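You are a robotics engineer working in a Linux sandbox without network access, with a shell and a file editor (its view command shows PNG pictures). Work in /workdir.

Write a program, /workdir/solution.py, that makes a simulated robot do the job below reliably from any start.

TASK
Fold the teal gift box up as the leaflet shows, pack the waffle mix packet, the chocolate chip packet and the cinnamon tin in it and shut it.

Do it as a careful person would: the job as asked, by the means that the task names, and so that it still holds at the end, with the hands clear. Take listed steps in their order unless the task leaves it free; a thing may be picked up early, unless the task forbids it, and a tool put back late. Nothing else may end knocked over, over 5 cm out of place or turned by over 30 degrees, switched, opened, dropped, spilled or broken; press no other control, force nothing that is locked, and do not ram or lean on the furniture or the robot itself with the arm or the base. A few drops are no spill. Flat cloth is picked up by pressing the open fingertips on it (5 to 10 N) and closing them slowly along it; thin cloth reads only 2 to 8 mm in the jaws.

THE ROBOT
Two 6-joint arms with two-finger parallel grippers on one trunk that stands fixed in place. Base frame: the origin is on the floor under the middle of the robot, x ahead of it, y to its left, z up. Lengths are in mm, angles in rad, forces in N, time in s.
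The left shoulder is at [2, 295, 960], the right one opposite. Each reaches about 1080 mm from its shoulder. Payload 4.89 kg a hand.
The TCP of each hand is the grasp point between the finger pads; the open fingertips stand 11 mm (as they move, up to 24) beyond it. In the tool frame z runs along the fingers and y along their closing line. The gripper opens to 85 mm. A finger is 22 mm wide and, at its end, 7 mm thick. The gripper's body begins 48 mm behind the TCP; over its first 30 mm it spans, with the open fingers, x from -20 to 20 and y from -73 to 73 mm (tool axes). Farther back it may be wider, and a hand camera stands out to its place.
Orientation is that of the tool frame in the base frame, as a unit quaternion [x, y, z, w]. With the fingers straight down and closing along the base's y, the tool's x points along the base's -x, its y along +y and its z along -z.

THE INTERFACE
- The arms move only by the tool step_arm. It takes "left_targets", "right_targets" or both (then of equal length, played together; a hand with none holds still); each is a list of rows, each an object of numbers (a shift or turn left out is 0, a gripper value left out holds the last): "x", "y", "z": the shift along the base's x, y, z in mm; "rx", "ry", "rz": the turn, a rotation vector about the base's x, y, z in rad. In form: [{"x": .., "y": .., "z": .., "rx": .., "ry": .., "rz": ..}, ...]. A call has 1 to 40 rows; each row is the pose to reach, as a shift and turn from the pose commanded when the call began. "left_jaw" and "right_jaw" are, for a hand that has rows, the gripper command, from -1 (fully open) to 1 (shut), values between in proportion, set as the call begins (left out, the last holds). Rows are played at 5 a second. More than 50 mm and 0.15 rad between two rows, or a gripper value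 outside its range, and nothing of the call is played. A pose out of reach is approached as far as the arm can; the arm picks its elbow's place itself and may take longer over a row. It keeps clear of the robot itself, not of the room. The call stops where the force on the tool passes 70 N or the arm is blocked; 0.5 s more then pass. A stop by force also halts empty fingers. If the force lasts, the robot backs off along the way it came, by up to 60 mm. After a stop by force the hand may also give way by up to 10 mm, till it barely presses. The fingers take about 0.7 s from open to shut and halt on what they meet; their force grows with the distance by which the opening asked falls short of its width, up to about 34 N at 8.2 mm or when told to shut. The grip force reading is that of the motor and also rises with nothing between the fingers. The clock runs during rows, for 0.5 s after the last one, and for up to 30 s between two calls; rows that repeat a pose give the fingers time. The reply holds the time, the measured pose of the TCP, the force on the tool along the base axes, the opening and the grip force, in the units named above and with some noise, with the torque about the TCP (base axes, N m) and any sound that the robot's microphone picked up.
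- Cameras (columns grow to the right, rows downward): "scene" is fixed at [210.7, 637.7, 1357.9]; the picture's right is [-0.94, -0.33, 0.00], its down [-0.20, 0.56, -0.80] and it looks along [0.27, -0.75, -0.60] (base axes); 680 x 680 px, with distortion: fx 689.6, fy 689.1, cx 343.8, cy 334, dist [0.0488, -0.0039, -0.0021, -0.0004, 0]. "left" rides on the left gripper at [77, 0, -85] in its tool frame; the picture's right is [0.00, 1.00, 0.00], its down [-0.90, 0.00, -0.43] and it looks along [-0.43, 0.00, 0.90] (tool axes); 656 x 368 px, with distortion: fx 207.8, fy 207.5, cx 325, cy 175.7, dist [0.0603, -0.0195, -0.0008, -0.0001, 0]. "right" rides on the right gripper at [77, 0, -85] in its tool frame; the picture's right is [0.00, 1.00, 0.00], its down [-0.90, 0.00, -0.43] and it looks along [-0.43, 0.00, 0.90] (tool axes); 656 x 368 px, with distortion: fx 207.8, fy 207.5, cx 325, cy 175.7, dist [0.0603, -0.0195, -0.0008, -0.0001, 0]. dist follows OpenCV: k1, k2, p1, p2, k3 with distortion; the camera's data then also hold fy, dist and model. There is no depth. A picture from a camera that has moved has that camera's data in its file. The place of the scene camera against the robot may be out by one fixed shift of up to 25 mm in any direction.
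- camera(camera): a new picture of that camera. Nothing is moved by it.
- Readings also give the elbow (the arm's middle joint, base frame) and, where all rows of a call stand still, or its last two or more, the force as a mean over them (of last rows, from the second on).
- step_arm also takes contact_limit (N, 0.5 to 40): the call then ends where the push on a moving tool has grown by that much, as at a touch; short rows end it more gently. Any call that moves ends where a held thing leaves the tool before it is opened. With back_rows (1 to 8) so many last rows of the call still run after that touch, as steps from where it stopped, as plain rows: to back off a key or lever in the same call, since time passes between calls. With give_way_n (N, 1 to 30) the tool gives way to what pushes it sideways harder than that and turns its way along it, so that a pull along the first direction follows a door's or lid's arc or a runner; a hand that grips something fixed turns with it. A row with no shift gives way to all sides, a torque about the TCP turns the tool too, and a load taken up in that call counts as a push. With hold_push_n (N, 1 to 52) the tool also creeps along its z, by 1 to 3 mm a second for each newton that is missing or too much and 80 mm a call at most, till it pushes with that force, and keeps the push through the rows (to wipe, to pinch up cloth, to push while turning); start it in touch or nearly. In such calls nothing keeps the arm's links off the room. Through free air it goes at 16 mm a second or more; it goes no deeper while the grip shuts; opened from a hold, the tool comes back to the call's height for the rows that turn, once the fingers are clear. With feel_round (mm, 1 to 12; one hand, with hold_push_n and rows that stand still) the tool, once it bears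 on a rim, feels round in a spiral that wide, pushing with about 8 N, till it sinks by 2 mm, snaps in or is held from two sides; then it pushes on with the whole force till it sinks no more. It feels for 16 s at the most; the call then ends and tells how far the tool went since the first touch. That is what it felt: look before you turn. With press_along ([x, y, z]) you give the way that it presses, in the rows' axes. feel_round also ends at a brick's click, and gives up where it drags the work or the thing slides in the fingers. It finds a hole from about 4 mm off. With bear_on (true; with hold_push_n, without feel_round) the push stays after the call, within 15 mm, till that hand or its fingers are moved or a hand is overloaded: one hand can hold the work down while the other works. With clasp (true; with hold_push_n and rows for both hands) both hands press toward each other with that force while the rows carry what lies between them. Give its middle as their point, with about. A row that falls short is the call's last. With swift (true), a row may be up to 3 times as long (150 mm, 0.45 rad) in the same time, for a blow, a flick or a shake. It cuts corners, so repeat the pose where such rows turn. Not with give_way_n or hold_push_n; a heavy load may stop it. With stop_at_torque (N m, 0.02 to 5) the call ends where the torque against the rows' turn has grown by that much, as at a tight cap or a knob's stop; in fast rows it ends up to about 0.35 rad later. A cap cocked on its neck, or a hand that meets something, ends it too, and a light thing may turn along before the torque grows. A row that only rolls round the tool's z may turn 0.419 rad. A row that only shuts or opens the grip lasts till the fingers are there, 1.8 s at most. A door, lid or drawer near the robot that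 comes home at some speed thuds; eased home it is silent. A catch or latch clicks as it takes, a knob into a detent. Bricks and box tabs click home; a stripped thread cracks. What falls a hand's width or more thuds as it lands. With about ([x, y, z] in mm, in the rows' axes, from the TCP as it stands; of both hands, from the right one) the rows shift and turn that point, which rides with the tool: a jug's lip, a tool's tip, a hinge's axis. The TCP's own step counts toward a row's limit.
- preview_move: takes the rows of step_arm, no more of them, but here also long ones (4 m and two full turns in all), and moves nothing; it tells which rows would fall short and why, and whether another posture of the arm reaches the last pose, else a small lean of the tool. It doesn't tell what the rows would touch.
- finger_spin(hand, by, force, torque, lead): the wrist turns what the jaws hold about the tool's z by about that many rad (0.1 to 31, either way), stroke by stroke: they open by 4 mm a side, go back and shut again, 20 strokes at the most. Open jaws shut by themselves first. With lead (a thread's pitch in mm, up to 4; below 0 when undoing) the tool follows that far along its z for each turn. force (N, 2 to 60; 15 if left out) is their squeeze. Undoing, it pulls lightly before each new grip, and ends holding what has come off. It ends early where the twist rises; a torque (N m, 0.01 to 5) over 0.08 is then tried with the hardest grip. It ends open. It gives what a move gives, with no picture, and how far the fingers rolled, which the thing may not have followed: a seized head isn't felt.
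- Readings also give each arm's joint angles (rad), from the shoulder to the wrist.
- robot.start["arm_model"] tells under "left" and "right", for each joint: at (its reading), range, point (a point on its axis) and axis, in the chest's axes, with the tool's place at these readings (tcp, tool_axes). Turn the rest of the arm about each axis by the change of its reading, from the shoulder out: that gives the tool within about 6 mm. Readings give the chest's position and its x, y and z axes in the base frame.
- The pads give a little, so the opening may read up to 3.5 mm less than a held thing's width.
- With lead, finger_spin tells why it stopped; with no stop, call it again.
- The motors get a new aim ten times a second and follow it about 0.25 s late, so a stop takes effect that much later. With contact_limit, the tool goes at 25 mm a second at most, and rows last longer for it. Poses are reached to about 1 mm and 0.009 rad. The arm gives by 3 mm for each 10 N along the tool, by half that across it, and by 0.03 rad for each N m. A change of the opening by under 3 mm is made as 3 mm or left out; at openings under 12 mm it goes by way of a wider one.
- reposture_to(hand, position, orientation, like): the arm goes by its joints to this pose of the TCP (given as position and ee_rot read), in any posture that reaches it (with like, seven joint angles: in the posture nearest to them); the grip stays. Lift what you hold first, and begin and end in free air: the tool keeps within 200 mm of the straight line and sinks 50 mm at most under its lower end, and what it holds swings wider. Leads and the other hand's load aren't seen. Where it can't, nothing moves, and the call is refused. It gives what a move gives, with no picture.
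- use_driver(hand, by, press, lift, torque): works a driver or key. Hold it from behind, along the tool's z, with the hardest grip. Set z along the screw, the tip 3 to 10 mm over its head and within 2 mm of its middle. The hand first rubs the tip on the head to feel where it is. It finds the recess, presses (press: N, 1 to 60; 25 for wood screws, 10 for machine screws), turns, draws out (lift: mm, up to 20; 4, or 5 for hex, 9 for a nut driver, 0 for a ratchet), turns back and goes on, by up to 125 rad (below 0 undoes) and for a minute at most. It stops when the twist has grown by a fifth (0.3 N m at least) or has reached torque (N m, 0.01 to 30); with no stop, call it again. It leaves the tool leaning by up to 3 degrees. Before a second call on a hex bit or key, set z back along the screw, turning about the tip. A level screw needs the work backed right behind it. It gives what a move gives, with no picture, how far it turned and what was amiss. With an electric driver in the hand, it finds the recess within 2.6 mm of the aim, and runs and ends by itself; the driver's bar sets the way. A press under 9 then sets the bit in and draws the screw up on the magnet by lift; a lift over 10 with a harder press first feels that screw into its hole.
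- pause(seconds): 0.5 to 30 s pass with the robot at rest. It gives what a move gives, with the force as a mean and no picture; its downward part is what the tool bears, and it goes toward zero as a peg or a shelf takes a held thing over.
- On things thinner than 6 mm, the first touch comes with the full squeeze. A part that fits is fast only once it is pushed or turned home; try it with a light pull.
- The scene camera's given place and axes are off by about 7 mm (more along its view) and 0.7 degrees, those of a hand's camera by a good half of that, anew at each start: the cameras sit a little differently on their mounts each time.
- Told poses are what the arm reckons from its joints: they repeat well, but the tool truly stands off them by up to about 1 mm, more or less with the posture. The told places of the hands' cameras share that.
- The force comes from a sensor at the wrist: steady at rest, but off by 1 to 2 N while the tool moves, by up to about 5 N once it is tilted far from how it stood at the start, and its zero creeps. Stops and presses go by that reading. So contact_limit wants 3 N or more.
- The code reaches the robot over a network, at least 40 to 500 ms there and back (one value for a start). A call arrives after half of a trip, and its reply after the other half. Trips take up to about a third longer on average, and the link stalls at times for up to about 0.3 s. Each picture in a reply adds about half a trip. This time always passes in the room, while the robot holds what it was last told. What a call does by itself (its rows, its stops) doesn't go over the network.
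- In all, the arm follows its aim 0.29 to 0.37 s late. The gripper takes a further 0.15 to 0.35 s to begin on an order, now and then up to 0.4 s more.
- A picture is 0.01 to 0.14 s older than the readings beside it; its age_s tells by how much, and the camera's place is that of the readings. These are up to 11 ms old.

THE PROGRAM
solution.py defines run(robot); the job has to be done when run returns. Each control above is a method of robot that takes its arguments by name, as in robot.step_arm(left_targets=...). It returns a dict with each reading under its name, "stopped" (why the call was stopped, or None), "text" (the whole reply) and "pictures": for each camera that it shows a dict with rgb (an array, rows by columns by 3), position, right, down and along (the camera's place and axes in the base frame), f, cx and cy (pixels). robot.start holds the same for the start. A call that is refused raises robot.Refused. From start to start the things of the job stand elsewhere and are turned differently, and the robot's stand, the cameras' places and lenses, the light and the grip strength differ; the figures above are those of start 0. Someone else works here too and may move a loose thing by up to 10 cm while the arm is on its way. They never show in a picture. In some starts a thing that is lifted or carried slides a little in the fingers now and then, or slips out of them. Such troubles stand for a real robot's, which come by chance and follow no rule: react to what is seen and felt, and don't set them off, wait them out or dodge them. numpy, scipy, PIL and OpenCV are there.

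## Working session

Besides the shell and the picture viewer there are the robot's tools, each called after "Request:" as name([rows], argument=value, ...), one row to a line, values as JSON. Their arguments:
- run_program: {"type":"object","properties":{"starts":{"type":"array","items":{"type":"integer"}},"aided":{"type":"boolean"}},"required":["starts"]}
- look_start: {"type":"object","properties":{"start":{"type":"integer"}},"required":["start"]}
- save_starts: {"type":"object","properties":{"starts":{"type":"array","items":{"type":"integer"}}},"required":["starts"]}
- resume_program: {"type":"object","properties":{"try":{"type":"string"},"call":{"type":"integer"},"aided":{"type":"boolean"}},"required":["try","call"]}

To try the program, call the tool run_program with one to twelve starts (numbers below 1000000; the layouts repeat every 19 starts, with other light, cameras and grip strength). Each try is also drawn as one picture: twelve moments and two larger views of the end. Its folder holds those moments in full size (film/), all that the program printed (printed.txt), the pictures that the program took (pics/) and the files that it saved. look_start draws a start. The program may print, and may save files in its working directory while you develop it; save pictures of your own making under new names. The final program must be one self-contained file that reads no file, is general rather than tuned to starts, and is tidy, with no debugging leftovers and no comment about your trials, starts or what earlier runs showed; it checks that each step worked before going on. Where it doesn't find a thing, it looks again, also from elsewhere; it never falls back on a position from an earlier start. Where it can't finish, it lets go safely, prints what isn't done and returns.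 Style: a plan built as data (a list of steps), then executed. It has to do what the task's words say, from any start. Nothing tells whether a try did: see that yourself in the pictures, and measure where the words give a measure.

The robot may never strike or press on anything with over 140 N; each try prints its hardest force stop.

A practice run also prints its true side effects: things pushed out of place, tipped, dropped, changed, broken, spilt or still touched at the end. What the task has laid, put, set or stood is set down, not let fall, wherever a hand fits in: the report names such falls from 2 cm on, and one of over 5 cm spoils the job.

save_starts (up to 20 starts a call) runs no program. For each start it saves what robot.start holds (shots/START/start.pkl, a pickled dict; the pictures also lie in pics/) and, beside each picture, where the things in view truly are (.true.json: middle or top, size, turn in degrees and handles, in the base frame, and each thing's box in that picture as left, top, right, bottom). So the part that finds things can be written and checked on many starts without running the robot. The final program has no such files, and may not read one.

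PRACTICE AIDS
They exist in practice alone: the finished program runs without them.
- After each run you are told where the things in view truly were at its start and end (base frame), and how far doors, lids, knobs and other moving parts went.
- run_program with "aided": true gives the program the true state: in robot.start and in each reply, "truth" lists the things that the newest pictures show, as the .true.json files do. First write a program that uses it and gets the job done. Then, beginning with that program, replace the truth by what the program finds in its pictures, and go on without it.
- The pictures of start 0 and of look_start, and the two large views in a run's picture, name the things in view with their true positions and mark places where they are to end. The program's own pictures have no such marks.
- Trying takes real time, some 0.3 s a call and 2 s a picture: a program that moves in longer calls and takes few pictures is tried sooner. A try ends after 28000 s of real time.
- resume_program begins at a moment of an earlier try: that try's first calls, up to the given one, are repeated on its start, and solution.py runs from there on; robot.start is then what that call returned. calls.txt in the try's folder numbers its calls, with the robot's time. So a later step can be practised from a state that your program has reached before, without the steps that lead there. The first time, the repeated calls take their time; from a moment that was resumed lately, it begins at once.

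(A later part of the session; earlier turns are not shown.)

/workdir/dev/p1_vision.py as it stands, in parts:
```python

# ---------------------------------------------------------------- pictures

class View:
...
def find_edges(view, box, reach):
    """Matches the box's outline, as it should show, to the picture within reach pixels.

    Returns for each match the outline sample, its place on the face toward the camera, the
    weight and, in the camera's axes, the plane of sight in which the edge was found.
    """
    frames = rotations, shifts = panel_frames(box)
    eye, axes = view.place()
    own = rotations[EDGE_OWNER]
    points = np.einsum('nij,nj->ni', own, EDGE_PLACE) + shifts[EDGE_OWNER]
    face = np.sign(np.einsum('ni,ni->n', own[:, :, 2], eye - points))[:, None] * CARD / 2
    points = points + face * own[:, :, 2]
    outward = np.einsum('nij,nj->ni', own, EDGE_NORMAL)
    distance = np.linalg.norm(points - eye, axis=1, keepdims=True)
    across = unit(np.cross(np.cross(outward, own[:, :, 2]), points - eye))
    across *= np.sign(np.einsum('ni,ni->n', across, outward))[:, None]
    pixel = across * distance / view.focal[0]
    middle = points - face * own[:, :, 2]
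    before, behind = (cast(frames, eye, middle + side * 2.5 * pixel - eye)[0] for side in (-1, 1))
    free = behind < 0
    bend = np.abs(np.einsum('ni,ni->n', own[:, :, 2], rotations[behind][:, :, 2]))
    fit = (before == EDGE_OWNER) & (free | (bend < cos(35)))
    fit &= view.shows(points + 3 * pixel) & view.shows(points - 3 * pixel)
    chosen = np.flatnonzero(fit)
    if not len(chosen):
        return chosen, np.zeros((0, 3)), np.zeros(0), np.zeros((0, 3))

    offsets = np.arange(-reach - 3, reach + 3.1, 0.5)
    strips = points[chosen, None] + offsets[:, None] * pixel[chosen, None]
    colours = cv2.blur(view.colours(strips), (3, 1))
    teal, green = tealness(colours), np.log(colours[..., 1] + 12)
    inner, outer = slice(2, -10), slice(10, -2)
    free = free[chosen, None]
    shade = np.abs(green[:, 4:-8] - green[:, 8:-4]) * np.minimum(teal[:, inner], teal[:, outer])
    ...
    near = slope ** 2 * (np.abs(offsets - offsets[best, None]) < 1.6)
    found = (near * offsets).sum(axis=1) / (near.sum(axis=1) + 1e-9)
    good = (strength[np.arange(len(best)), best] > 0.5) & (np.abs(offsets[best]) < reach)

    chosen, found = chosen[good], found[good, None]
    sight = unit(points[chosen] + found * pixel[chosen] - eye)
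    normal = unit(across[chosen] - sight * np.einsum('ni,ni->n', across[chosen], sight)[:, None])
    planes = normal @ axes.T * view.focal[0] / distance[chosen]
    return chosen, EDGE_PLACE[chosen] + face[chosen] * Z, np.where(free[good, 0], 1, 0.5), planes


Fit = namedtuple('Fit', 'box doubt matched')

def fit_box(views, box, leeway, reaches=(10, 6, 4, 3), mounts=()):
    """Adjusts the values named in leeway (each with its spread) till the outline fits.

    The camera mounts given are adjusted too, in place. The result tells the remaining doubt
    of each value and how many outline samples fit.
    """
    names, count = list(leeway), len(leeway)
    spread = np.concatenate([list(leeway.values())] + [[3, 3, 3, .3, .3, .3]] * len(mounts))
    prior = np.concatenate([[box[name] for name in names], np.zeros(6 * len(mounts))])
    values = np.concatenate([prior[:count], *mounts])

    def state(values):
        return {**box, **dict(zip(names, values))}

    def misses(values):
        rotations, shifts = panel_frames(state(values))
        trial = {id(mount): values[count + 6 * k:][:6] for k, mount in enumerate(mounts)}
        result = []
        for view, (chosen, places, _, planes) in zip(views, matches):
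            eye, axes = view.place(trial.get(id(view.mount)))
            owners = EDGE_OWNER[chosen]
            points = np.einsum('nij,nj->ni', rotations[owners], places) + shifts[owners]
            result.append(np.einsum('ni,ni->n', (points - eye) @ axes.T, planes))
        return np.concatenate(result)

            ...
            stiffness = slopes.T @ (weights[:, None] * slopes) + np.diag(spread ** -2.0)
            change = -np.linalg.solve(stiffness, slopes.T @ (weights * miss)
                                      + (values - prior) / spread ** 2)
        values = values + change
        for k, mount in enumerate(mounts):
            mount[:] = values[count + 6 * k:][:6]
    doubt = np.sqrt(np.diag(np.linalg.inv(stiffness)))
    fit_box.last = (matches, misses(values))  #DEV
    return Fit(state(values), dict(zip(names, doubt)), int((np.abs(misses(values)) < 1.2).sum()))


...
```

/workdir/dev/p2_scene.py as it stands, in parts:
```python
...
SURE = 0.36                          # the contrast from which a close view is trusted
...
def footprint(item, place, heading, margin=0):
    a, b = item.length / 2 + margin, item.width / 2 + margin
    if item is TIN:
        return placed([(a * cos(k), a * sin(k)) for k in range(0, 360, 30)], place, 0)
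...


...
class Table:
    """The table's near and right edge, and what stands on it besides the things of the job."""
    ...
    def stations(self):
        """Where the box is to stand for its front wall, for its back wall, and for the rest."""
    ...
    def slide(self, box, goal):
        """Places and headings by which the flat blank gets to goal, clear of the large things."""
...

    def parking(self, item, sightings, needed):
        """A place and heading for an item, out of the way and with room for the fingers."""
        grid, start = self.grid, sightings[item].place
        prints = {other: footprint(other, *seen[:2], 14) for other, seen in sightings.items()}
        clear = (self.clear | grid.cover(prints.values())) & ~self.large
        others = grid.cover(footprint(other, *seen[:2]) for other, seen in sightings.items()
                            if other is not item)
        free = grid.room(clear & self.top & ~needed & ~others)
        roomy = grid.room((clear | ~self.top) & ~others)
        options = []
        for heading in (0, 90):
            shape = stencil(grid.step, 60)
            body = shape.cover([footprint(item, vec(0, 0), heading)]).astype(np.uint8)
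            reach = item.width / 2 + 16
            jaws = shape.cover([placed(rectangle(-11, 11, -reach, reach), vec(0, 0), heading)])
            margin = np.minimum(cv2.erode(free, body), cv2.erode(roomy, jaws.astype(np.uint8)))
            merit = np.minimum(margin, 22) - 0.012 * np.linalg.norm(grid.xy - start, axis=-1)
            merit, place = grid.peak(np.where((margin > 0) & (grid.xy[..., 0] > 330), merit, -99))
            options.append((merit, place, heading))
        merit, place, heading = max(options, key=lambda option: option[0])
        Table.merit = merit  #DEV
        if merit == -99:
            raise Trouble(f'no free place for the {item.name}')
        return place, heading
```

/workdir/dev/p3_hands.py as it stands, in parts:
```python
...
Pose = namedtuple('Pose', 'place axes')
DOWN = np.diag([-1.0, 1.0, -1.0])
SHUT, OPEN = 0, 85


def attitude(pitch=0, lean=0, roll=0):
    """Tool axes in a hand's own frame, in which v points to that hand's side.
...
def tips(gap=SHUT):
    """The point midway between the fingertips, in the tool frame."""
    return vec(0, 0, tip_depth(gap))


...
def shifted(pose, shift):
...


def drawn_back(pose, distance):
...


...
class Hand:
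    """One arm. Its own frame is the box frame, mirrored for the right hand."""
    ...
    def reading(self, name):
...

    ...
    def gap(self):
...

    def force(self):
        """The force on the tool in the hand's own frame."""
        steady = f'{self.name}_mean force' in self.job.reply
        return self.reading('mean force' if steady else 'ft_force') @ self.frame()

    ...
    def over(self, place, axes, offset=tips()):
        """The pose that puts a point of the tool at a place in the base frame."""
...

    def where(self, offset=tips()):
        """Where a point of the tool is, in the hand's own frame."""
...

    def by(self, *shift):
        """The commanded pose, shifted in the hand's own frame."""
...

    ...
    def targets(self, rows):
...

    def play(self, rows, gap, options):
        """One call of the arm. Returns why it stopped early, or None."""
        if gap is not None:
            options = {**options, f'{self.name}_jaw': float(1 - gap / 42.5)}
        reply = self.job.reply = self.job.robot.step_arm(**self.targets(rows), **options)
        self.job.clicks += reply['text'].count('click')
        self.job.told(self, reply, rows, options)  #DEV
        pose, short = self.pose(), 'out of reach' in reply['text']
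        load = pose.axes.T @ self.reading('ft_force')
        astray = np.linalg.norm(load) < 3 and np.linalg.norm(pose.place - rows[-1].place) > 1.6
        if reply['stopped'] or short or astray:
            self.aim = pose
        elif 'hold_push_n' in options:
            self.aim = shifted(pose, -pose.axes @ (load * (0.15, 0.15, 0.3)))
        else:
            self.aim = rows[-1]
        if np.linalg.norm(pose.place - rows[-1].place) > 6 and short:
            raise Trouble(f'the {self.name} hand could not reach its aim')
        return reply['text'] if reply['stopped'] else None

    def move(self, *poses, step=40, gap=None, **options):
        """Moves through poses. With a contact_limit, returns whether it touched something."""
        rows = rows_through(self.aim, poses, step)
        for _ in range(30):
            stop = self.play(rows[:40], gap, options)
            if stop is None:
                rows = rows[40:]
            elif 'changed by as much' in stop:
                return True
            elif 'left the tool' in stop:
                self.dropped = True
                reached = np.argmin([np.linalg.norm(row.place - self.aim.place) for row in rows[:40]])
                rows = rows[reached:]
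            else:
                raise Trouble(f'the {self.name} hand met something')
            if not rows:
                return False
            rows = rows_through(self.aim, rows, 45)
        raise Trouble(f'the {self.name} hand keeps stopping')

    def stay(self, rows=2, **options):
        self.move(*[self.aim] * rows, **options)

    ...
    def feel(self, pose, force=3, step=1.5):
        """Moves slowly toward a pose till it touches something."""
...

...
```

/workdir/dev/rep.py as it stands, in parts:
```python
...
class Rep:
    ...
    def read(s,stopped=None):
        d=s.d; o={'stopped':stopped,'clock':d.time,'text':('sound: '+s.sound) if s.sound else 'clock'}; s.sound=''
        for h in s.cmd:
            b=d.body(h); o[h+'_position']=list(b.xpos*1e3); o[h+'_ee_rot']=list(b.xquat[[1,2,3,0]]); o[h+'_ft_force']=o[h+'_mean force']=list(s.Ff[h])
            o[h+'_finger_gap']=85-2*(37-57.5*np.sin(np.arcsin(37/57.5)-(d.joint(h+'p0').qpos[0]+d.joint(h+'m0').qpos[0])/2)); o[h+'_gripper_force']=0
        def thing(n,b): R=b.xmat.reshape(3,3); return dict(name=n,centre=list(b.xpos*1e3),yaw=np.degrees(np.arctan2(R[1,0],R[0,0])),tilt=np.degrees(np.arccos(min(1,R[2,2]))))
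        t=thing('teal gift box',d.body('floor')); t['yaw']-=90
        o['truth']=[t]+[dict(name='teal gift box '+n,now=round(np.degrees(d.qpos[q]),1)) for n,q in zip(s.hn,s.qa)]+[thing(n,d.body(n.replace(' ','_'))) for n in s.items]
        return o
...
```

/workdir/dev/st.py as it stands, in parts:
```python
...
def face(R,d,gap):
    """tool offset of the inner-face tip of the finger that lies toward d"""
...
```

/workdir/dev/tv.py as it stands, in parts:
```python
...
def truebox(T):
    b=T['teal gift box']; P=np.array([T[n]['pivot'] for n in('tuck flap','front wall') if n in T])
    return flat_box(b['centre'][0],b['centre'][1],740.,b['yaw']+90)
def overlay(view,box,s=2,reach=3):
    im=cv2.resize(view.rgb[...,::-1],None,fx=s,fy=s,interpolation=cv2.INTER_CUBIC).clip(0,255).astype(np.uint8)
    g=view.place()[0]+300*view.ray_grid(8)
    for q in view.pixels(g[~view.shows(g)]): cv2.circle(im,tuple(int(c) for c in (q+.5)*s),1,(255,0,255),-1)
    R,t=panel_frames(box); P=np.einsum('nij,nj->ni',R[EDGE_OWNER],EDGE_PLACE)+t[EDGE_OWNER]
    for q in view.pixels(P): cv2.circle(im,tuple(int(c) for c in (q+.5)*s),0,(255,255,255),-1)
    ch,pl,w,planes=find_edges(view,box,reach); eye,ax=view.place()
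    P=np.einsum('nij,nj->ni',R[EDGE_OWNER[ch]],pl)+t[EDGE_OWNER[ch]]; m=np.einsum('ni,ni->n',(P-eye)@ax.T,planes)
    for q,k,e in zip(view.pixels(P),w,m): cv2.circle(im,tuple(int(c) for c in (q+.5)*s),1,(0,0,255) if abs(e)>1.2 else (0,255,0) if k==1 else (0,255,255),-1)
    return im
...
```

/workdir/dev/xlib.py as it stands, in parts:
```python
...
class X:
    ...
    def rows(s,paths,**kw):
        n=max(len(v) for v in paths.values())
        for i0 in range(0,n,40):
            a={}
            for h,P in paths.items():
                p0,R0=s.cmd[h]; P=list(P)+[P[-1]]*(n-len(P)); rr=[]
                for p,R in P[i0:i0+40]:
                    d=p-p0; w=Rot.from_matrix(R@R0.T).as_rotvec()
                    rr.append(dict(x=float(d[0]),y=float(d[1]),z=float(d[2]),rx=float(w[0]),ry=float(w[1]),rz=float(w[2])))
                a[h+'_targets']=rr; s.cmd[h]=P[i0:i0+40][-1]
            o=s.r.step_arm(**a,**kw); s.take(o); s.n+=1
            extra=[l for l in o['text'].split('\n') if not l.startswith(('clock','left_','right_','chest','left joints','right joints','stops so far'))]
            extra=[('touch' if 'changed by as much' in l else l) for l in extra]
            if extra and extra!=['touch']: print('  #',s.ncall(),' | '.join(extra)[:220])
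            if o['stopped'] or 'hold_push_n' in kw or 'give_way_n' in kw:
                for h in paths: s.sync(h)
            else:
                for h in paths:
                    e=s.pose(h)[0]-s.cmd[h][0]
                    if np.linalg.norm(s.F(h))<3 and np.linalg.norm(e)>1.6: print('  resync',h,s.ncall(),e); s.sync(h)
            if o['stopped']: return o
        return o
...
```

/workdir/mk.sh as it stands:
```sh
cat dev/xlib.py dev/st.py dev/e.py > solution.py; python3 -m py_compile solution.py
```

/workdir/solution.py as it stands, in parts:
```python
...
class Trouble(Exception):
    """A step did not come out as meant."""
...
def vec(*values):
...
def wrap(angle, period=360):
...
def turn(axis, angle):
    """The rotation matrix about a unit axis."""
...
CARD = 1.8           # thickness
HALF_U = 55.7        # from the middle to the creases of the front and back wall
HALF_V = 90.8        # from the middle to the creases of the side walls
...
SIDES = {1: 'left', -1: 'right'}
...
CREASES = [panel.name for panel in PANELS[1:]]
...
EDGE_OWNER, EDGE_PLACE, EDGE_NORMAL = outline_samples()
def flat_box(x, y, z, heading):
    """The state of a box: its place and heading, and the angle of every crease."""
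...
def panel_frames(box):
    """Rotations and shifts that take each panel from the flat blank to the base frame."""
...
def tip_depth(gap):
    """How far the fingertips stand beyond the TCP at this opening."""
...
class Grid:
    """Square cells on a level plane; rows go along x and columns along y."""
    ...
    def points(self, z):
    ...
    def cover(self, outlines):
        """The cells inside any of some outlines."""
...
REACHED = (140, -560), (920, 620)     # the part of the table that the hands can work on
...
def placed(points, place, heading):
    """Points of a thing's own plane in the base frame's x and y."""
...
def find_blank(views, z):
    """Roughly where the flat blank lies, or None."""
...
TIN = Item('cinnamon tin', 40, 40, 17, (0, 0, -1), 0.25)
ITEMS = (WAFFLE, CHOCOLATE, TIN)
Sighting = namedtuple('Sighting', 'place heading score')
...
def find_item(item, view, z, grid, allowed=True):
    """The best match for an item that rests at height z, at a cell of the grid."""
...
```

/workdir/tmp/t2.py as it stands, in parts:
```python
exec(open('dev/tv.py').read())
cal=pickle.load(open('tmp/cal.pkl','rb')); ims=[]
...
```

```bash
cd /workdir && python3 - <<'E'
s=open('dev/p1_vision.py').read()
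s=s.replace("Fit = namedtuple('Fit', 'box doubt matched')","Fit = namedtuple('Fit', 'box doubt matched share')")
s=s.replace('''    weight and, in the camera's axes, the plane of sight in which the edge was found.
''','''    weight and, in the camera's axes, the plane of sight in which the edge was found; then the
    number of samples that should show against the surroundings.
''')
s=s.replace("return chosen, np.zeros((0, 3)), np.zeros(0), np.zeros((0, 3))","return chosen, np.zeros((0, 3)), np.zeros(0), np.zeros((0, 3)), 0")
s=s.replace("    return chosen, EDGE_PLACE[chosen] + face[chosen] * Z, np.where(free[good, 0], 1, 0.5), planes",
"    weights = np.where(free[good, 0], 1, 0.5)\n    return chosen, EDGE_PLACE[chosen] + face[chosen] * Z, weights, planes, free.sum()")
s=s.replace("(chosen, places, _, planes) in","(chosen, places, _, planes, _) in")
s=s.replace('''    of each value and how many outline samples fit.''','''    of each value, and the number and the share of the silhouette's samples that fit.''')
s=s.replace('''    return Fit(state(values), dict(zip(names, doubt)), int((np.abs(misses(values)) < 1.2).sum()))''',
'''    matched = int(((np.abs(misses(values)) < 1.5) & (trust == 1 / 4)).sum())
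    expected = sum(match[4] for match in matches)
    return Fit(state(values), dict(zip(names, doubt)), matched, matched / max(expected, 1))''')
open('dev/p1_vision.py','w').write(s)
s=open('dev/tv.py').read().replace("ch,pl,w,planes=","ch,pl,w,planes,_=")
open('dev/tv.py','w').write(s)
s=open('dev/p3_hands.py').read()
s=s.replace('''    def stay(self''','''    def reaches(self, *poses):
        return 'short by' not in self.job.robot.preview_move(**self.targets(poses))['text']

    def lift_to(self, height):
        """Goes straight up, if need be, till the fingertips are this high above the table."""
        missing = height - self.where()[2]
        if missing > 3:
            self.move(self.by(0, 0, missing))

    def stay(self''')
s=s.replace("SHUT, OPEN = 0, 85\n","SHUT, OPEN = 0, 85\nCAMERA = vec(77, 0, -85)     # in the tool frame\n")
open('dev/p3_hands.py','w').write(s)
E
cat > dev/p4_setup.py <<'E'


# ---------------------------------------------------------------- looking about

TABLE_HEIGHT = 740     # a first guess; the pictures and a touch settle it


class Job:
    """The robot, and all that is known about the work."""

    def __init__(self, robot):
        self.robot, self.reply = robot, robot.start
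        self.hands = {sign: Hand(self, sign) for sign in SIDES}
        self.box = flat_box(0, 0, TABLE_HEIGHT, 0)
        self.table = None
        self.sightings = {}
        self.packed = set()
        self.latched = set()
        self.clicks = 0

    def place(self):
        return vec(self.box['x'], self.box['y'])

    def free_height(self):
        """The height above the table from which the fingertips are clear of the box."""
        return 130 if self.box['back wall'] < 10 else 250

    def worker(self):
        """The hand that raises the front and back wall: the one farther from the box."""
        return self.hands[-1 if self.table.stations()[0][1] > -10 else 1]


def require(condition, otherwise):
    if not condition:
        raise Trouble(otherwise)


def stand_by(hand):
    """Takes a hand out of the other one's way."""
    job = hand.job
    rest = hand.over(vec(480, 400 * hand.sign, job.box['z'] + 260), attitude(0, 0, -90))
    if np.linalg.norm(hand.aim.place - rest.place) > 90:
        hand.lift_to(job.free_height())
        hand.move(rest)


def view_from(hand, x, y, height, roll=-90, tilt=0):
    """A picture with the camera at a place in the base frame, this high above the table."""
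    axes = turn(Z, roll) @ attitude(tilt)
    pose = hand.over(vec(x, y, hand.job.box['z'] + height), axes, CAMERA)
    hand.lift_to(hand.job.free_height())
    hand.move(pose, pose, gap=OPEN)
    return hand.view()


def scan(job, height, shift=0):
    """Pictures of the whole work area."""
    views = []
    for hand in job.hands.values():
        stand_by(hand.other)
        views += [view_from(hand, 480 + shift, hand.sign * (y + shift), height)
                  for y in (60, 230, 400)]
    return views


def survey(job):
    """Finds the blank, the table and the items, and calibrates the cameras on the blank."""
    views = scan(job, 300)
    box = find_blank(views, job.box['z'])
    if box is None:
        views += scan(job, 420, 40)
        box = find_blank(views, job.box['z'])
    require(box, 'the flat box was not found')
    x, y = placed([(50, 0)], vec(box['x'], box['y']), box['heading'])[0]
    for hand in job.hands.values():
        stand_by(hand.other)
        views += [view_from(hand, x - 30, y, 280, 0, 12),
                  view_from(hand, x, y - 30 * hand.sign, 280, 90, 12)]
    mounts = [hand.mount for hand in job.hands.values()]
    fit = fit_box(views, box, dict(x=20, y=20, z=20, heading=5), (14, 10, 6, 4, 3), mounts)
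    require(fit.share > 0.75, 'the pictures of the flat box do not agree')
    job.box = fit.box
    job.table = Table(views, job.box)
    guesses = [guess_item(job, item, views)[0] for item in ITEMS]

    job.box['z'] = feel_height(job, hand, guesses) - CARD
    job.box = fit_box(views, job.box, dict(x=20, y=20, heading=5), (8, 4, 3), mounts).box
    job.table = Table(views, job.box)
    job.sightings = {}
    for item in ITEMS:
        job.sightings[item] = search_item(job, item, views)
    job.surveyed(views)  #DEV


def feel_height(job, hand, sightings):
    """Touches the blank where no item lies."""
    def room(spot):
        place = placed([spot], job.place(), job.box['heading'])[0]
        return min(place[0] - 230, *(np.linalg.norm(place - seen.place) for seen in sightings))

    spot = placed([max([(0, 0), (85, 0), (50, 50), (50, -50), (150, 0)], key=room)],
                  job.place(), job.box['heading'])[0]
    at = [hand.over(vec(*spot, job.box['z'] + height), attitude()) for height in (130, 40, 20, -20)]
    hand.move(*at[:3], gap=SHUT)
    hand.feel(at[3])
    height = hand.pose().place[2] - tip_depth(SHUT)
    hand.lift_to(130)
    return height


def unclaimed(job, item, grid):
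    """The cells at which no other item is known to lie."""
    return ~grid.cover(footprint(other, *seen[:2], 8) for other, seen in job.sightings.items()
                       if other is not item and ITEMS.index(other) < ITEMS.index(item))


def guess_item(job, item, views):
    """Where an item may be by each of some views, the likeliest place first."""
    grid, table = Grid(*REACHED, 3), job.table
    open_top = table.grid.room(table.large) < 16
    open_top = cv2.resize((open_top & table.top).astype(np.uint8), grid.xy.shape[1::-1]) > 0
    allowed = open_top & unclaimed(job, item, grid)
    return sorted((find_item(item, view, job.box['z'], grid, allowed) for view in views),
                  key=lambda seen: -seen.score)


def look_for(job, item, view, place, radius):
    """The item's sighting near a place, or None."""
    grid = Grid(place - radius - 60, place + radius + 60, 2)
    near = np.linalg.norm(grid.xy - place, axis=-1) < radius
    seen = find_item(item, view, job.box['z'] + 1, grid, near & unclaimed(job, item, grid))
    job.saw(item, seen)  #DEV
    return seen if seen.score > SURE else None


def look_down_at(job, item, place, height):
    hand = job.hands[1 if place[1] > 0 else -1]
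    stand_by(hand.other)
    height = max(height, job.free_height() + 110)
    view = view_from(hand, np.clip(place[0], 380, 680), place[1] + 0.12 * height * hand.sign, height)
    return look_for(job, item, view, place, 130)


def search_item(job, item, views=()):
    """Finds an item in the given pictures or in new ones, and confirms a doubtful find."""
    for height, shift in ((0, 0), (360, -50), (420, 70)):
        views = scan(job, height, shift) if height else views
        guesses = guess_item(job, item, views)
        for guess in guesses[:3]:
            job.saw(item, guess)  #DEV
            if guess.score > SURE + 0.08:
                return guess
            seen = guess.score > 0.1 and look_down_at(job, item, guess.place, 240)
            if seen:
                return seen
    raise Trouble(f'the {item.name} was not found')


# ---------------------------------------------------------------- handling the items

GRASP_TILT = -12     # the wrist leans toward the camera's side, and so away from the open lid
CARRY = 34           # how high an item is carried over the table
SQUEEZE = 4          # how far the opening asked lies under an item's width


def grasp_pose(hand, item, place, roll, lift=0):
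    """The pose in which a hand holds an item whose underside is lift above the table."""
    return hand.over(vec(*place, hand.job.box['z'] + 7 + lift),
                     turn(Z, roll) @ attitude(GRASP_TILT), tips(item.width))


def rolls_for(hand, item, heading):
    """The rolls at which a hand's jaws close across an item."""
    if item is TIN:
        return range(-135, 46, 15)
    return [roll for roll in wrap(heading * hand.sign, 180) + vec(-180, 0) if -145 < roll < 55]


def crowding(job, hand, item, pose):
    """How far the open gripper would cut into the room that other things need."""
    balls = hand.balls(pose, item.width + 20)
    rotations, shifts = panel_frames(job.box)
    card = np.einsum('nij,nj->ni', rotations[EDGE_OWNER], EDGE_PLACE) + shifts[EDGE_OWNER]
    things = [card[card[:, 2] > job.box['z'] + 6]]
    cells = job.table.grid.points(job.box['z'] + 8)
    things.append(cells[job.table.large | job.table.grid.cover(
        footprint(other, *seen[:2]) for other, seen in job.sightings.items() if other is not item)])
    things = np.vstack(things)
    things = things[np.linalg.norm(things[:, :2] - pose.place[:2], axis=1) < 200]
    gaps = np.linalg.norm(things[:, None] - balls[:, :3], axis=-1) - balls[:, 3]
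    return max(0, 6 - gaps.min(initial=6))


def choose_grasp(job, item, seen, also=None):
    """The hand and roll with which to take an item; also is a place that it must reach too."""
    options = []
    for hand in job.hands.values():
        for roll in rolls_for(hand, item, seen.heading):
            cost = (10 * crowding(job, hand, item, grasp_pose(hand, item, seen.place, roll))
                    - hand.sign * (seen.place[1] - job.box['y']) / 20 + abs(roll + 30) / 20)
            options.append((cost, hand, roll))
    for _, hand, roll in sorted(options, key=lambda option: option[0]):
        stand_by(hand.other)
        pose = grasp_pose(hand, item, seen.place, roll)
        poses = [drawn_back(pose, 110), pose]
        if also:
            poses.append(grasp_pose(hand, item, also[0], parked_roll(hand, item, also[1])))
        if hand.reaches(*poses):
            return hand, roll
    raise Trouble(f'the {item.name} is out of reach')


def parked_roll(hand, item, heading):
    return -90 if heading else 0


def pick(job, item, also=None):
    """Looks at an item from close by and grips it. Returns the hand."""
    for _ in range(5):
        aim = job.sightings[item]
        hand, roll = choose_grasp(job, item, aim, also)
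        above = drawn_back(grasp_pose(hand, item, aim.place, roll), 105)
        if np.linalg.norm(above.place - hand.aim.place) > 60:
            hand.lift_to(job.free_height())
            hand.move(shifted(above, Z * (job.free_height() - 105)))
        hand.move(above, above, gap=OPEN)
        seen = job.sightings[item] = (
            look_for(job, item, hand.view(), aim.place, 110)
            or look_down_at(job, item, aim.place, 300) or search_item(job, item))
        turned = 0 if item is TIN else wrap(seen.heading - aim.heading, 180) * hand.sign
        if (np.linalg.norm(seen.place - aim.place) < 12 and abs(turned) < 10
                and np.linalg.norm(above.place - hand.aim.place) < 10):
            break
    else:
        raise Trouble(f'the {item.name} does not stay in one place')
    pose = grasp_pose(hand, item, seen.place, roll + turned)
    hand.move(drawn_back(pose, 70), drawn_back(pose, 30), step=20, gap=item.width + 20)
    require(not hand.move(pose, step=4, contact_limit=5), f'a finger met the {item.name}')
    hand.stay(2, gap=item.width - SQUEEZE)
    job.note('gripped', item.name, hand.name, round(roll), hand.gap(), hand.reading('gripper_force'))  #DEV
    hand.holding, hand.dropped = item, False
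    return hand


def carry(hand, item, *poses):
    hand.move(*poses, step=30)
    job = hand.job; job.note('carried', hand.gap(), hand.reading('gripper_force'), hand.dropped)  #DEV
    require(not hand.dropped, f'the {item.name} slipped out of the fingers')


def set_down(hand, item, slack):
    """Lowers a held item till it rests on something, and opens the fingers by slack."""
    hand.move(hand.by(0, 0, 2.5 - hand.where(tips(item.width))[2]), step=2, contact_limit=3)
    hand.job.note('down', hand.where(tips(item.width)), hand.force())  #DEV
    hand.stay(2, gap=item.width + slack)
    hand.holding = None


def in_the_way(job):
    needed = job.table.needed(job.box)
    return [item for item, seen in job.sightings.items()
            if (needed & job.table.grid.cover([footprint(item, *seen[:2], 5)])).any()]


def clear_space(job):
    """Puts aside the items that lie where the box will be worked on."""
    for _ in range(2 * len(ITEMS)):
        if not in_the_way(job):
            return
        item = max(in_the_way(job), key=lambda item: item.length)
        place, heading = job.table.parking(item, job.sightings, job.table.needed(job.box))
        hand = pick(job, item, (place, heading))
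        roll = parked_roll(hand, item, heading)
        carry(hand, item, hand.by(0, 0, CARRY), grasp_pose(hand, item, place, roll, CARRY),
              grasp_pose(hand, item, place, roll, 9))
        set_down(hand, item, 16)
        above = drawn_back(hand.aim, 105)
        hand.move(drawn_back(hand.aim, 30), above, above)
        job.sightings[item] = look_for(job, item, hand.view(), place, 60) or search_item(job, item)


# ---------------------------------------------------------------- laying the blank ready

def look_at_blank(job, hand):
    """Measures the flat blank anew."""
    stand_by(hand.other)
    x, y = placed([(60, 0)], job.place(), job.box['heading'])[0]
    views = [view_from(hand, x, y + 10 * hand.sign, 330, -90, 14)]
    for _ in range(2):
        box = find_blank(views, job.box['z'])
        fit = box and fit_box(views, box, dict(x=20, y=20, heading=5), (14, 8, 4, 3))
        if fit and fit.share > 0.8 and fit.matched > 150:
            job.box = fit.box
            job.fitted('blank', fit)  #DEV
            return views[0]
        views = scan(job, 330)
    raise Trouble('the flat box was not found again')


def blank_ready(job):
    miss = job.place() - job.table.stations()[0]
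    return -9 < miss[0] < 6 and abs(miss[1]) < 10 and abs(wrap(job.box['heading'])) < 2.5


def slide_blank(job):
    """Drags the blank with the open fingertips till its front wall faces the robot."""
    hand = job.worker()
    for _ in range(10):
        view = look_at_blank(job, hand)
        for item, seen in job.sightings.items():
            job.sightings[item] = look_for(job, item, view, seen.place, 130) or seen
        if in_the_way(job):
            clear_space(job)
            continue
        if blank_ready(job):
            return
        way = job.table.slide(job.box, job.table.stations()[0])
        way = [leg for leg in way if abs(leg[1] - wrap(job.box['heading'])) < 45]
        roll = -90 * round(wrap(job.box['heading']) * hand.sign / 90 - 0.1)

        def pressing(place, heading, height):
            spot = placed([(50, 0)], place, heading)[0]
            return hand.over(vec(*spot, job.box['z'] + CARD + height),
                             attitude(0, 0, roll + heading * hand.sign), tips(OPEN))

        start = job.place(), wrap(job.box['heading'])
        hand.move(*(pressing(*start, height) for height in (110, 20, 7)), gap=OPEN)
        hand.feel(pressing(*start, -8))
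        hand.stay(3, hold_push_n=20, bear_on=True)
        hand.move(*(pressing(*leg, hand.aim.place[2] - pressing(*start, 0).place[2]) for leg in way),
                  step=10, hold_push_n=20)
        job.note('drag', *start, '->', *way[-1], hand.force())  #DEV
        (job.box['x'], job.box['y']), job.box['heading'] = way[-1]
E
cat > dev/p6_plan.py <<'E'


# ---------------------------------------------------------------- the plan

Step = namedtuple('Step', 'name action arguments done')

PLAN = [
    Step('find the box and the items', survey, (), lambda job: len(job.sightings) == len(ITEMS)),
    Step('clear the work space', clear_space, (), lambda job: not in_the_way(job)),
    Step('lay the flat box ready', slide_blank, (), blank_ready),
]


def let_go(job):
    for hand in job.hands.values():
        if hand.holding in ITEMS and not hand.dropped:
            set_down(hand, hand.holding, 10)
        hand.holding = None
        hand.lift_to(job.free_height())


def run(robot):
    job = Job(robot)
    for number, step in enumerate(PLAN):
        if job.skips(number): continue  #DEV
        for _ in range(4):
            try:
                job.begins(number, step)  #DEV
                step.action(job, *step.arguments)
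                require(step.done(job), 'the check afterwards failed')
                break
            except (Trouble, robot.Refused) as trouble:
                print(f'{step.name}: {trouble}')
                job.note('TROUBLE', traceback.format_exc()[-600:])  #DEV
                let_go(job)
        else:
            print('Not done: ' + '; '.join(step.name for step in PLAN[number:]))
            return
    job.begins(len(PLAN), None)  #DEV
E
cat > dev/devtail.py <<'E'


# ================= development only
import time as _time, base64 as _b64
RESUME = None; STOP = None
exec(open('/dev/null').read())
class _Robot:
    def __init__(s, r): s.r, s.n, s.start, s.Refused, s.truth, s.fresh, s.clock = r, 0, r.start, r.Refused, {}, set(), 0; s.take(r.start)
    def take(s, o):
        t = o.get('truth'); s.clock = o.get('clock', s.clock)
        if t:
            t = {x['name'].replace('teal gift box ', ''): x for x in (t.get('things', t) if isinstance(t, dict) else t)}
            s.truth.update(t); s.fresh |= set(t)
    def __getattr__(s, k):
        def f(**kw):
            if k == 'step_arm': s.fresh = set()
            o = getattr(s.r, k)(**kw); s.n += 1; s.take(o); return o
        return f
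_log = None
def _note(job, *a):
    global _log
    _log = _log or open('log.txt', 'w')
    print(f'[{job.robot.n}]', *[round(x, 1) if isinstance(x, float) else x for x in a], file=_log, flush=True)
def _told(job, hand, reply, rows, options):
    ex = [l for l in reply['text'].split('\n') if not l.startswith(('clock', 'left_', 'right_', 'chest', 'left joints', 'right joints', 'stops so far')) and 'changed by as much' not in l]
    f = np.linalg.norm(hand.reading('ft_force'))
    if ex or (f > 12 and 'hold_push_n' not in options): job.note('  #', hand.name, ' | '.join(ex)[:170], hand.where(), 'F', hand.force())
def _saw(job, item, seen):
    t = job.robot.truth.get(item.name)
    job.note('saw', item.name[:4], seen.place, round(seen.heading), 'score %.2f' % seen.score, *(['err', seen.place - t['centre'][:2], round(wrap(seen.heading - t['yaw'], 180)), 'tilt', t['tilt']] if t else []))
def _short(n): return ''.join(w[0] for w in n.split()) if n != 'lid' else 'lid'
def _fitted(job, tag, fit, views=None):
    b, T = fit.box, job.robot.truth; t = T.get('teal gift box'); s = ''
    if t and 'teal gift box' in job.robot.fresh: s = 'err ' + str(vec(b['x'] - t['centre'][0], b['y'] - t['centre'][1], wrap(b['heading'] - t['yaw'] - 90))) + (f" tilt {t['tilt']}" if t['tilt'] else '')
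    ang = []
    for n in CREASES:
        tr = T[n]['now'] if n in job.robot.fresh else None
        if abs(b[n]) > 2.5 or (tr is not None and abs(tr) > 2.5):
            ang.append(f"{_short(n)}={b[n]:.0f}" + ('?' if tr is None else '' if abs(tr - b[n]) < 2.5 else f'({tr:.0f})'))
    job.note('LOOK', tag, vec(b['x'], b['y'], b['heading']), s, f'n={fit.matched} {fit.share:.2f}', *ang)
def _surveyed(job, views):
    t = job.table; job.fitted('survey', Fit(job.box, {}, 0, 0))
    job.note('z', job.box['z'], 'table', t.near, t.right, t.left, *t.stations(), *[h.mount for h in job.hands.values()])
    pickle.dump(dict(views=[vars(v) | dict(rgb=v.rgb.astype(np.uint8)) for v in views], box=job.box, truth=job.robot.truth), open('survey.pkl', 'wb'))
def _state(job):
    return dict(box=job.box, table=job.table and {k: (np.packbits(v), v.shape) if isinstance(v, np.ndarray) else v for k, v in vars(job.table).items() if k != 'grid'},
                sightings={i.name: tuple(s) for i, s in job.sightings.items()}, packed=[i.name for i in job.packed], latched=job.latched,
                hands={k: (h.mount, tuple(h.aim), h.holding) for k, h in job.hands.items()}, reply={k: v for k, v in job.reply.items() if k not in ('pictures', 'truth')},
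                extra={k: v for k, v in vars(job).items() if k not in ('robot', 'reply', 'hands', 'box', 'table', 'sightings', 'packed', 'latched')})
def _begins(job, number, step):
    job.note('=====', number, step and step.name, 't', job.robot.clock, 'real', round(_time.time() - _T0))
    pickle.dump((number, job.robot.n, _state(job)), open(f'state{number}_{job.robot.n}.pkl', 'wb'))
    if STOP is not None and number >= STOP: raise _Stop
def _skips(job, number):
    if not RESUME: return False
    n, job.robot.n0, st = pickle.loads(_b64.b64decode(RESUME))
    if number == 0:
        job.robot.n = job.robot.n0; I = {i.name: i for i in ITEMS}
        job.box, job.latched, job.reply = st['box'], st['latched'], st['reply']; vars(job).update(st['extra'])
        job.table = Table.__new__(Table); job.table.grid = Grid(*REACHED, 4)
        for k, v in st['table'].items(): setattr(job.table, k, np.unpackbits(v[0])[:np.prod(v[1])].reshape(v[1]) > 0 if isinstance(v, tuple) else v)
        job.sightings = {I[k]: Sighting(*v) for k, v in st['sightings'].items()}; job.packed = {I[k] for k in st['packed']}
        for k, (m, a, h) in st['hands'].items(): job.hands[k].mount, job.hands[k].aim, job.hands[k].holding = m, Pose(*a), h
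    return number < n
class _Stop(BaseException): pass
Job.note, Job.told, Job.saw, Job.fitted, Job.surveyed, Job.begins, Job.skips = _note, _told, _saw, _fitted, _surveyed, _begins, _skips
_run = run
def run(robot):
    global _T0; _T0 = _time.time()
    try: _run(_Robot(robot))
    except _Stop: pass
E
sed -i "/dev\/null/d" dev/devtail.py
cat > build.py <<'E'
"""build.py [final] [stop=N] [resume=runs/X/stateN_C.pkl] [files...]"""
import sys,re,glob,base64
final='final' in sys.argv; opt=dict(a.split('=') for a in sys.argv if '=' in a)
parts=[a for a in sys.argv[1:] if a.endswith('.py')] or sorted(glob.glob('dev/p?_*.py'))+([] if final else ['dev/devtail.py'])
s=''.join(open(p).read() for p in parts)
if final: s=''.join(l for l in s.splitlines(True) if not l.rstrip().endswith('#DEV'))
if 'stop' in opt: s=s.replace('STOP = None',f"STOP = {opt['stop']}")
if 'resume' in opt: s=s.replace('RESUME = None',f"RESUME = {base64.b64encode(open(opt['resume'],'rb').read())!r}")
open('solution.py','w').write(s); compile(s,'solution.py','exec'); print(len(s.splitlines()),'lines')
E
python3 build.py; python3 -m pyflakes solution.py 2>&1 | head
```

```text
1303 lines
python3.13: No module named pyflakes
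```

Request:
run_program(starts=[37,35,21], aided=true)

```text
start 37: the program ran to its end; ended at 297 s after 131 calls; force stops 0; side effects: gift is still touched; gift back is still touched; picture: runs/040_start37/film.png
truly, at the start (base frame, mm): teal gift box middle [509.0, -94.0, 741.0], turned -128.0 degrees; waffle mix packet middle [658.0, 281.0, 749.0], turned -154.0 degrees; teal gift box inside top [512.0, -96.0, 742.0], turned -128.0 degrees; chocolate chip packet middle [710.0, -125.0, 750.0], turned -103.0 degrees; cinnamon tin middle [616.0, -247.0, 750.0], turned 129.0 degrees; teal gift box left front ear middle [514.0, 47.0, 741.0], turned to -0.0 degrees (shut 90.0, open 0.0); teal gift box left inner wall middle [622.0, 49.0, 741.0], turned to 0.0 degrees (shut 90.0, open 0.0); teal gift box left wall top middle [603.0, 25.0, 741.0], turned to 0.0 degrees (shut 90.0, open 0.0); teal gift box left outer wall middle [583.0, 1.0, 741.0], turned to 0.0 degrees (shut 90.0, open 0.0); teal gift box right lid wing middle [578.0, -281.0, 741.0], turned to 0.0 degrees (shut 90.0, open 0.0); teal gift box front wall middle [443.0, -41.0, 741.0], turned to -0.0 degrees (shut 90.0, open 0.0); teal gift box left back ear middle [644.0, -57.0, 741.0], turned to 0.0 degrees (shut 90.0, open 0.0); teal gift box tuck flap middle [705.0, -248.0, 741.0], turned to 0.0 degrees (shut 90.0, open 0.0); teal gift box lid middle [641.0, -198.0, 741.0], turned to -0.0 degrees (shut 90.0, open 0.0); sausage patty middle [547.0, 391.0, 753.0], turned -87.0 degrees; teal gift box right back ear middle [504.0, -234.0, 741.0], turned to 0.0 degrees (shut 90.0, open 0.0)
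truly, at the end (base frame, mm): teal gift box middle [455.0, 28.0, 741.0], turned -106.0 degrees; waffle mix packet middle [658.0, 281.0, 749.0], turned -154.0 degrees; teal gift box inside top [459.0, 27.0, 742.0], turned -106.0 degrees; chocolate chip packet middle [727.0, 139.0, 748.0], turned 180.0 degrees; cinnamon tin middle [676.0, 206.0, 748.0], turned -171.0 degrees; teal gift box back wall middle [537.0, 5.0, 741.0], turned to -0.0 degrees (shut 90.0, open 0.0); teal gift box left back ear middle [567.0, 114.0, 741.0], turned to 0.1 degrees (shut 90.0, open 0.0); teal gift box right back ear middle [505.0, -104.0, 741.0], turned to 0.3 degrees (shut 90.0, open 0.0); teal gift box left outer wall middle [488.0, 143.0, 741.0], turned to 0.0 degrees (shut 90.0, open 0.0); teal gift box front wall middle [374.0, 51.0, 741.0], turned to 0.1 degrees (shut 90.0, open 0.0); teal gift box lid middle [618.0, -18.0, 741.0], turned to 0.0 degrees (shut 90.0, open 0.0); teal gift box right outer wall middle [423.0, -88.0, 741.0], turned to 0.0 degrees (shut 90.0, open 0.0); teal gift box left wall top middle [497.0, 173.0, 741.0], turned to -0.0 degrees (shut 90.0, open 0.0); teal gift box right wall top middle [414.0, -118.0, 741.0], turned to 0.0 degrees (shut 90.0, open 0.0); teal gift box left lid wing middle [648.0, 82.0, 741.0], turned to 0.0 degrees (shut 90.0, open 0.0); teal gift box left front ear middle [406.0, 159.0, 741.0], turned to 0.0 degrees (shut 90.0, open 0.0)
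truly, parts that move: teal gift box left front ear turns from 90 (shut) to 0 (open) degrees: -0 at the start, -0 to -0 on the way, 0 at the end; teal gift box left inner wall turns from 90 (shut) to 0 (open) degrees: 0 at the start, 0 to 0 on the way, -0 at the end; teal gift box left wall top turns from 90 (shut) to 0 (open) degrees: 0 at the start, 0 to 0 on the way, -0 at the end; teal gift box left outer wall turns from 90 (shut) to 0 (open) degrees: 0 at the start, 0 to 0.1 on the way, 0 at the end; teal gift box right lid wing turns from 90 (shut) to 0 (open) degrees: 0 at the start, 0 to 0 on the way, 0 at the end; teal gift box front wall turns from 90 (shut) to 0 (open) degrees: -0 at the start, -0 to 0.1 on the way, 0.1 at the end; teal gift box left back ear turns from 90 (shut) to 0 (open) degrees: 0 at the start, 0 to 0.1 on the way, 0.1 at the end; teal gift box tuck flap turns from 90 (shut) to 0 (open) degrees: 0 at the start, 0 to 0 on the way, 0 at the end

start 35: the program ran to its end; ended at 862 s after 366 calls; force stops 0; side effects: none; picture: runs/040_start35/film.png
truly, at the start (base frame, mm): teal gift box middle [546.0, -121.0, 741.0], turned 14.0 degrees; waffle mix packet middle [723.0, 136.0, 749.0], turned -90.0 degrees; teal gift box inside top [545.0, -117.0, 742.0], turned 14.0 degrees; chocolate chip packet middle [613.0, -313.0, 748.0], turned -74.0 degrees; cinnamon tin middle [684.0, -276.0, 748.0], turned -31.0 degrees; teal gift box left front ear middle [457.0, -230.0, 741.0], turned to -0.0 degrees (shut 90.0, open 0.0); teal gift box right lid wing middle [605.0, 70.0, 741.0], turned to 0.0 degrees (shut 90.0, open 0.0); teal gift box front wall middle [567.0, -203.0, 741.0], turned to 0.0 degrees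 (shut 90.0, open 0.0); teal gift box tuck flap middle [484.0, 121.0, 741.0], turned to -0.0 degrees (shut 90.0, open 0.0); tomato slice middle [630.0, 291.0, 752.0], turned -87.0 degrees; sausage patty middle [547.0, 291.0, 753.0], turned -87.0 degrees; teal gift box lid middle [504.0, 43.0, 741.0], turned to -0.0 degrees (shut 90.0, open 0.0); teal gift box right back ear middle [635.0, -12.0, 741.0], turned to 0.0 degrees (shut 90.0, open 0.0); teal gift box left outer wall middle [430.0, -151.0, 741.0], turned to -0.0 degrees (shut 90.0, open 0.0); teal gift box left wall top middle [400.0, -158.0, 741.0], turned to 0.0 degrees (shut 90.0, open 0.0); teal gift box left inner wall middle [370.0, -166.0, 741.0], turned to 0.0 degrees (shut 90.0, open 0.0)
truly, at the end (base frame, mm): teal gift box middle [463.0, -24.0, 741.0], turned -20.0 degrees; waffle mix packet middle [786.0, 208.0, 749.0], turned 0.0 degrees; teal gift box inside top [465.0, -20.0, 742.0], turned -20.0 degrees; chocolate chip packet middle [613.0, -313.0, 748.0], turned -74.0 degrees; cinnamon tin middle [684.0, -276.0, 748.0], turned -31.0 degrees; teal gift box back wall middle [492.0, 56.0, 741.0], turned to -0.0 degrees (shut 90.0, open 0.0); teal gift box right back ear middle [598.0, 16.0, 741.0], turned to 0.0 degrees (shut 90.0, open 0.0); teal gift box lid middle [521.0, 135.0, 741.0], turned to 0.0 degrees (shut 90.0, open 0.0); teal gift box right outer wall middle [576.0, -65.0, 741.0], turned to 0.0 degrees (shut 90.0, open 0.0); teal gift box left back ear middle [386.0, 93.0, 741.0], turned to 0.1 degrees (shut 90.0, open 0.0); teal gift box front wall middle [434.0, -104.0, 741.0], turned to 0.0 degrees (shut 90.0, open 0.0); teal gift box left outer wall middle [350.0, 17.0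, 741.0], turned to 0.0 degrees (shut 90.0, open 0.0); teal gift box right wall top middle [605.0, -76.0, 741.0], turned to -0.0 degrees (shut 90.0, open 0.0); teal gift box right lid wing middle [620.0, 100.0, 741.0], turned to 0.1 degrees (shut 90.0, open 0.0); teal gift box left lid wing middle [424.0, 172.0, 741.0], turned to 0.1 degrees (shut 90.0, open 0.0); teal gift box left wall top middle [321.0, 28.0, 741.0], turned to -0.0 degrees (shut 90.0, open 0.0)
truly, parts that move: teal gift box left front ear turns from 90 (shut) to 0 (open) degrees: -0 at the start, -0 to -0 on the way, -0 at the end; teal gift box right lid wing turns from 90 (shut) to 0 (open) degrees: 0 at the start, 0 to 0.1 on the way, 0.1 at the end; teal gift box front wall turns from 90 (shut) to 0 (open) degrees: 0 at the start, 0 to 0 on the way, 0 at the end; teal gift box tuck flap turns from 90 (shut) to 0 (open) degrees: -0 at the start, -0 to -0 on the way, -0 at the end; teal gift box lid turns from 90 (shut) to 0 (open) degrees: -0 at the start, -0 to -0 on the way, 0 at the end; teal gift box right back ear turns from 90 (shut) to 0 (open) degrees: 0 at the start, 0 to 0 on the way, 0 at the end; teal gift box left outer wall turns from 90 (shut) to 0 (open) degrees: -0 at the start, -0 to -0 on the way, 0 at the end; teal gift box left wall top turns from 90 (shut) to 0 (open) degrees: 0 at the start, 0 to 0 on the way, -0 at the end
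lay the flat box ready: the check afterwards failed
lay the flat box ready: the check afterwards failed
lay the flat box ready: the check afterwards failed
lay the flat box ready: the check afterwards failed
Not done: lay the flat box ready

start 21: the program ran to its end; ended at 163 s after 65 calls; force stops 0; side effects: none; picture: runs/040_start21/film.png
truly, at the start (base frame, mm): teal gift box middle [397.0, -23.0, 741.0], turned -86.0 degrees; waffle mix packet middle [560.0, 249.0, 749.0], turned -160.0 degrees; teal gift box inside top [401.0, -23.0, 742.0], turned -86.0 degrees; chocolate chip packet middle [558.0, -232.0, 748.0], turned -42.0 degrees; cinnamon tin middle [704.0, -275.0, 748.0], turned -114.0 degrees; teal gift box left lid wing middle [559.0, 93.0, 741.0], turned to 0.0 degrees (shut 90.0, open 0.0); teal gift box left back ear middle [472.0, 95.0, 741.0], turned to 0.0 degrees (shut 90.0, open 0.0); teal gift box right lid wing middle [574.0, -115.0, 741.0], turned to 0.0 degrees (shut 90.0, open 0.0); teal gift box right inner wall middle [409.0, -205.0, 741.0], turned to 0.0 degrees (shut 90.0, open 0.0); tomato slice middle [580.0, 341.0, 752.0], turned -87.0 degrees; teal gift box right back ear middle [488.0, -130.0, 741.0], turned to 0.0 degrees (shut 90.0, open 0.0); teal gift box lid middle [565.0, -11.0, 741.0], turned to -0.0 degrees (shut 90.0, open 0.0); gift box leaflet middle [801.0, 7.0, 873.0], turned -96.0 degrees; sausage patty middle [497.0, 341.0, 753.0], turned -87.0 degrees; teal gift box tuck flap middle [646.0, -6.0, 741.0], turned to -0.0 degrees (shut 90.0, open 0.0); teal gift box right wall top middle [407.0, -174.0, 741.0], turned to 0.0 degrees (shut 90.0, open 0.0)
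truly, at the end (base frame, mm): teal gift box middle [416.0, 10.0, 741.0], turned -89.0 degrees; waffle mix packet middle [607.0, 216.0, 749.0], turned -179.0 degrees; teal gift box inside top [420.0, 10.0, 742.0], turned -89.0 degrees; chocolate chip packet middle [579.0, -231.0, 748.0], turned 90.0 degrees; cinnamon tin middle [704.0, -275.0, 748.0], turned -114.0 degrees; teal gift box back wall middle [501.0, 11.0, 741.0], turned to -0.0 degrees (shut 90.0, open 0.0); teal gift box left back ear middle [497.0, 124.0, 741.0], turned to 0.1 degrees (shut 90.0, open 0.0); teal gift box left outer wall middle [414.0, 130.0, 741.0], turned to 0.1 degrees (shut 90.0, open 0.0); teal gift box left wall top middle [413.0, 161.0, 741.0], turned to 0.0 degrees (shut 90.0, open 0.0); teal gift box lid middle [584.0, 12.0, 741.0], turned to 0.0 degrees (shut 90.0, open 0.0); teal gift box left lid wing middle [585.0, 116.0, 741.0], turned to 0.0 degrees (shut 90.0, open 0.0); teal gift box left inner wall middle [413.0, 192.0, 741.0], turned to 0.0 degrees (shut 90.0, open 0.0); sausage patty middle [497.0, 424.0, 753.0], turned -98.0 degrees; teal gift box front wall middle [331.0, 9.0, 741.0], turned to 0.0 degrees (shut 90.0, open 0.0); teal gift box left front ear middle [331.0, 122.0, 741.0], turned to 0.0 degrees (shut 90.0, open 0.0); sausage patty middle [497.0, 341.0, 753.0], turned -87.0 degrees
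truly, parts that move: teal gift box left lid wing turns from 90 (shut) to 0 (open) degrees: 0 at the start, 0 to 0 on the way, 0 at the end; teal gift box left back ear turns from 90 (shut) to 0 (open) degrees: 0 at the start, 0 to 0.1 on the way, 0.1 at the end; teal gift box right lid wing turns from 90 (shut) to 0 (open) degrees: 0 at the start, 0 to 0 on the way, 0 at the end; teal gift box right inner wall turns from 90 (shut) to 0 (open) degrees: 0 at the start, 0 to 0 on the way, -0 at the end; teal gift box right back ear turns from 90 (shut) to 0 (open) degrees: 0 at the start, 0 to 0.1 on the way, 0.1 at the end; teal gift box lid turns from 90 (shut) to 0 (open) degrees: -0 at the start, -0 to -0 on the way, 0 at the end; teal gift box tuck flap turns from 90 (shut) to 0 (open) degrees: -0 at the start, -0 to -0 on the way, -0 at the end; teal gift box right wall top turns from 90 (shut) to 0 (open) degrees: 0 at the start, 0 to 0 on the way, 0 at the end
```

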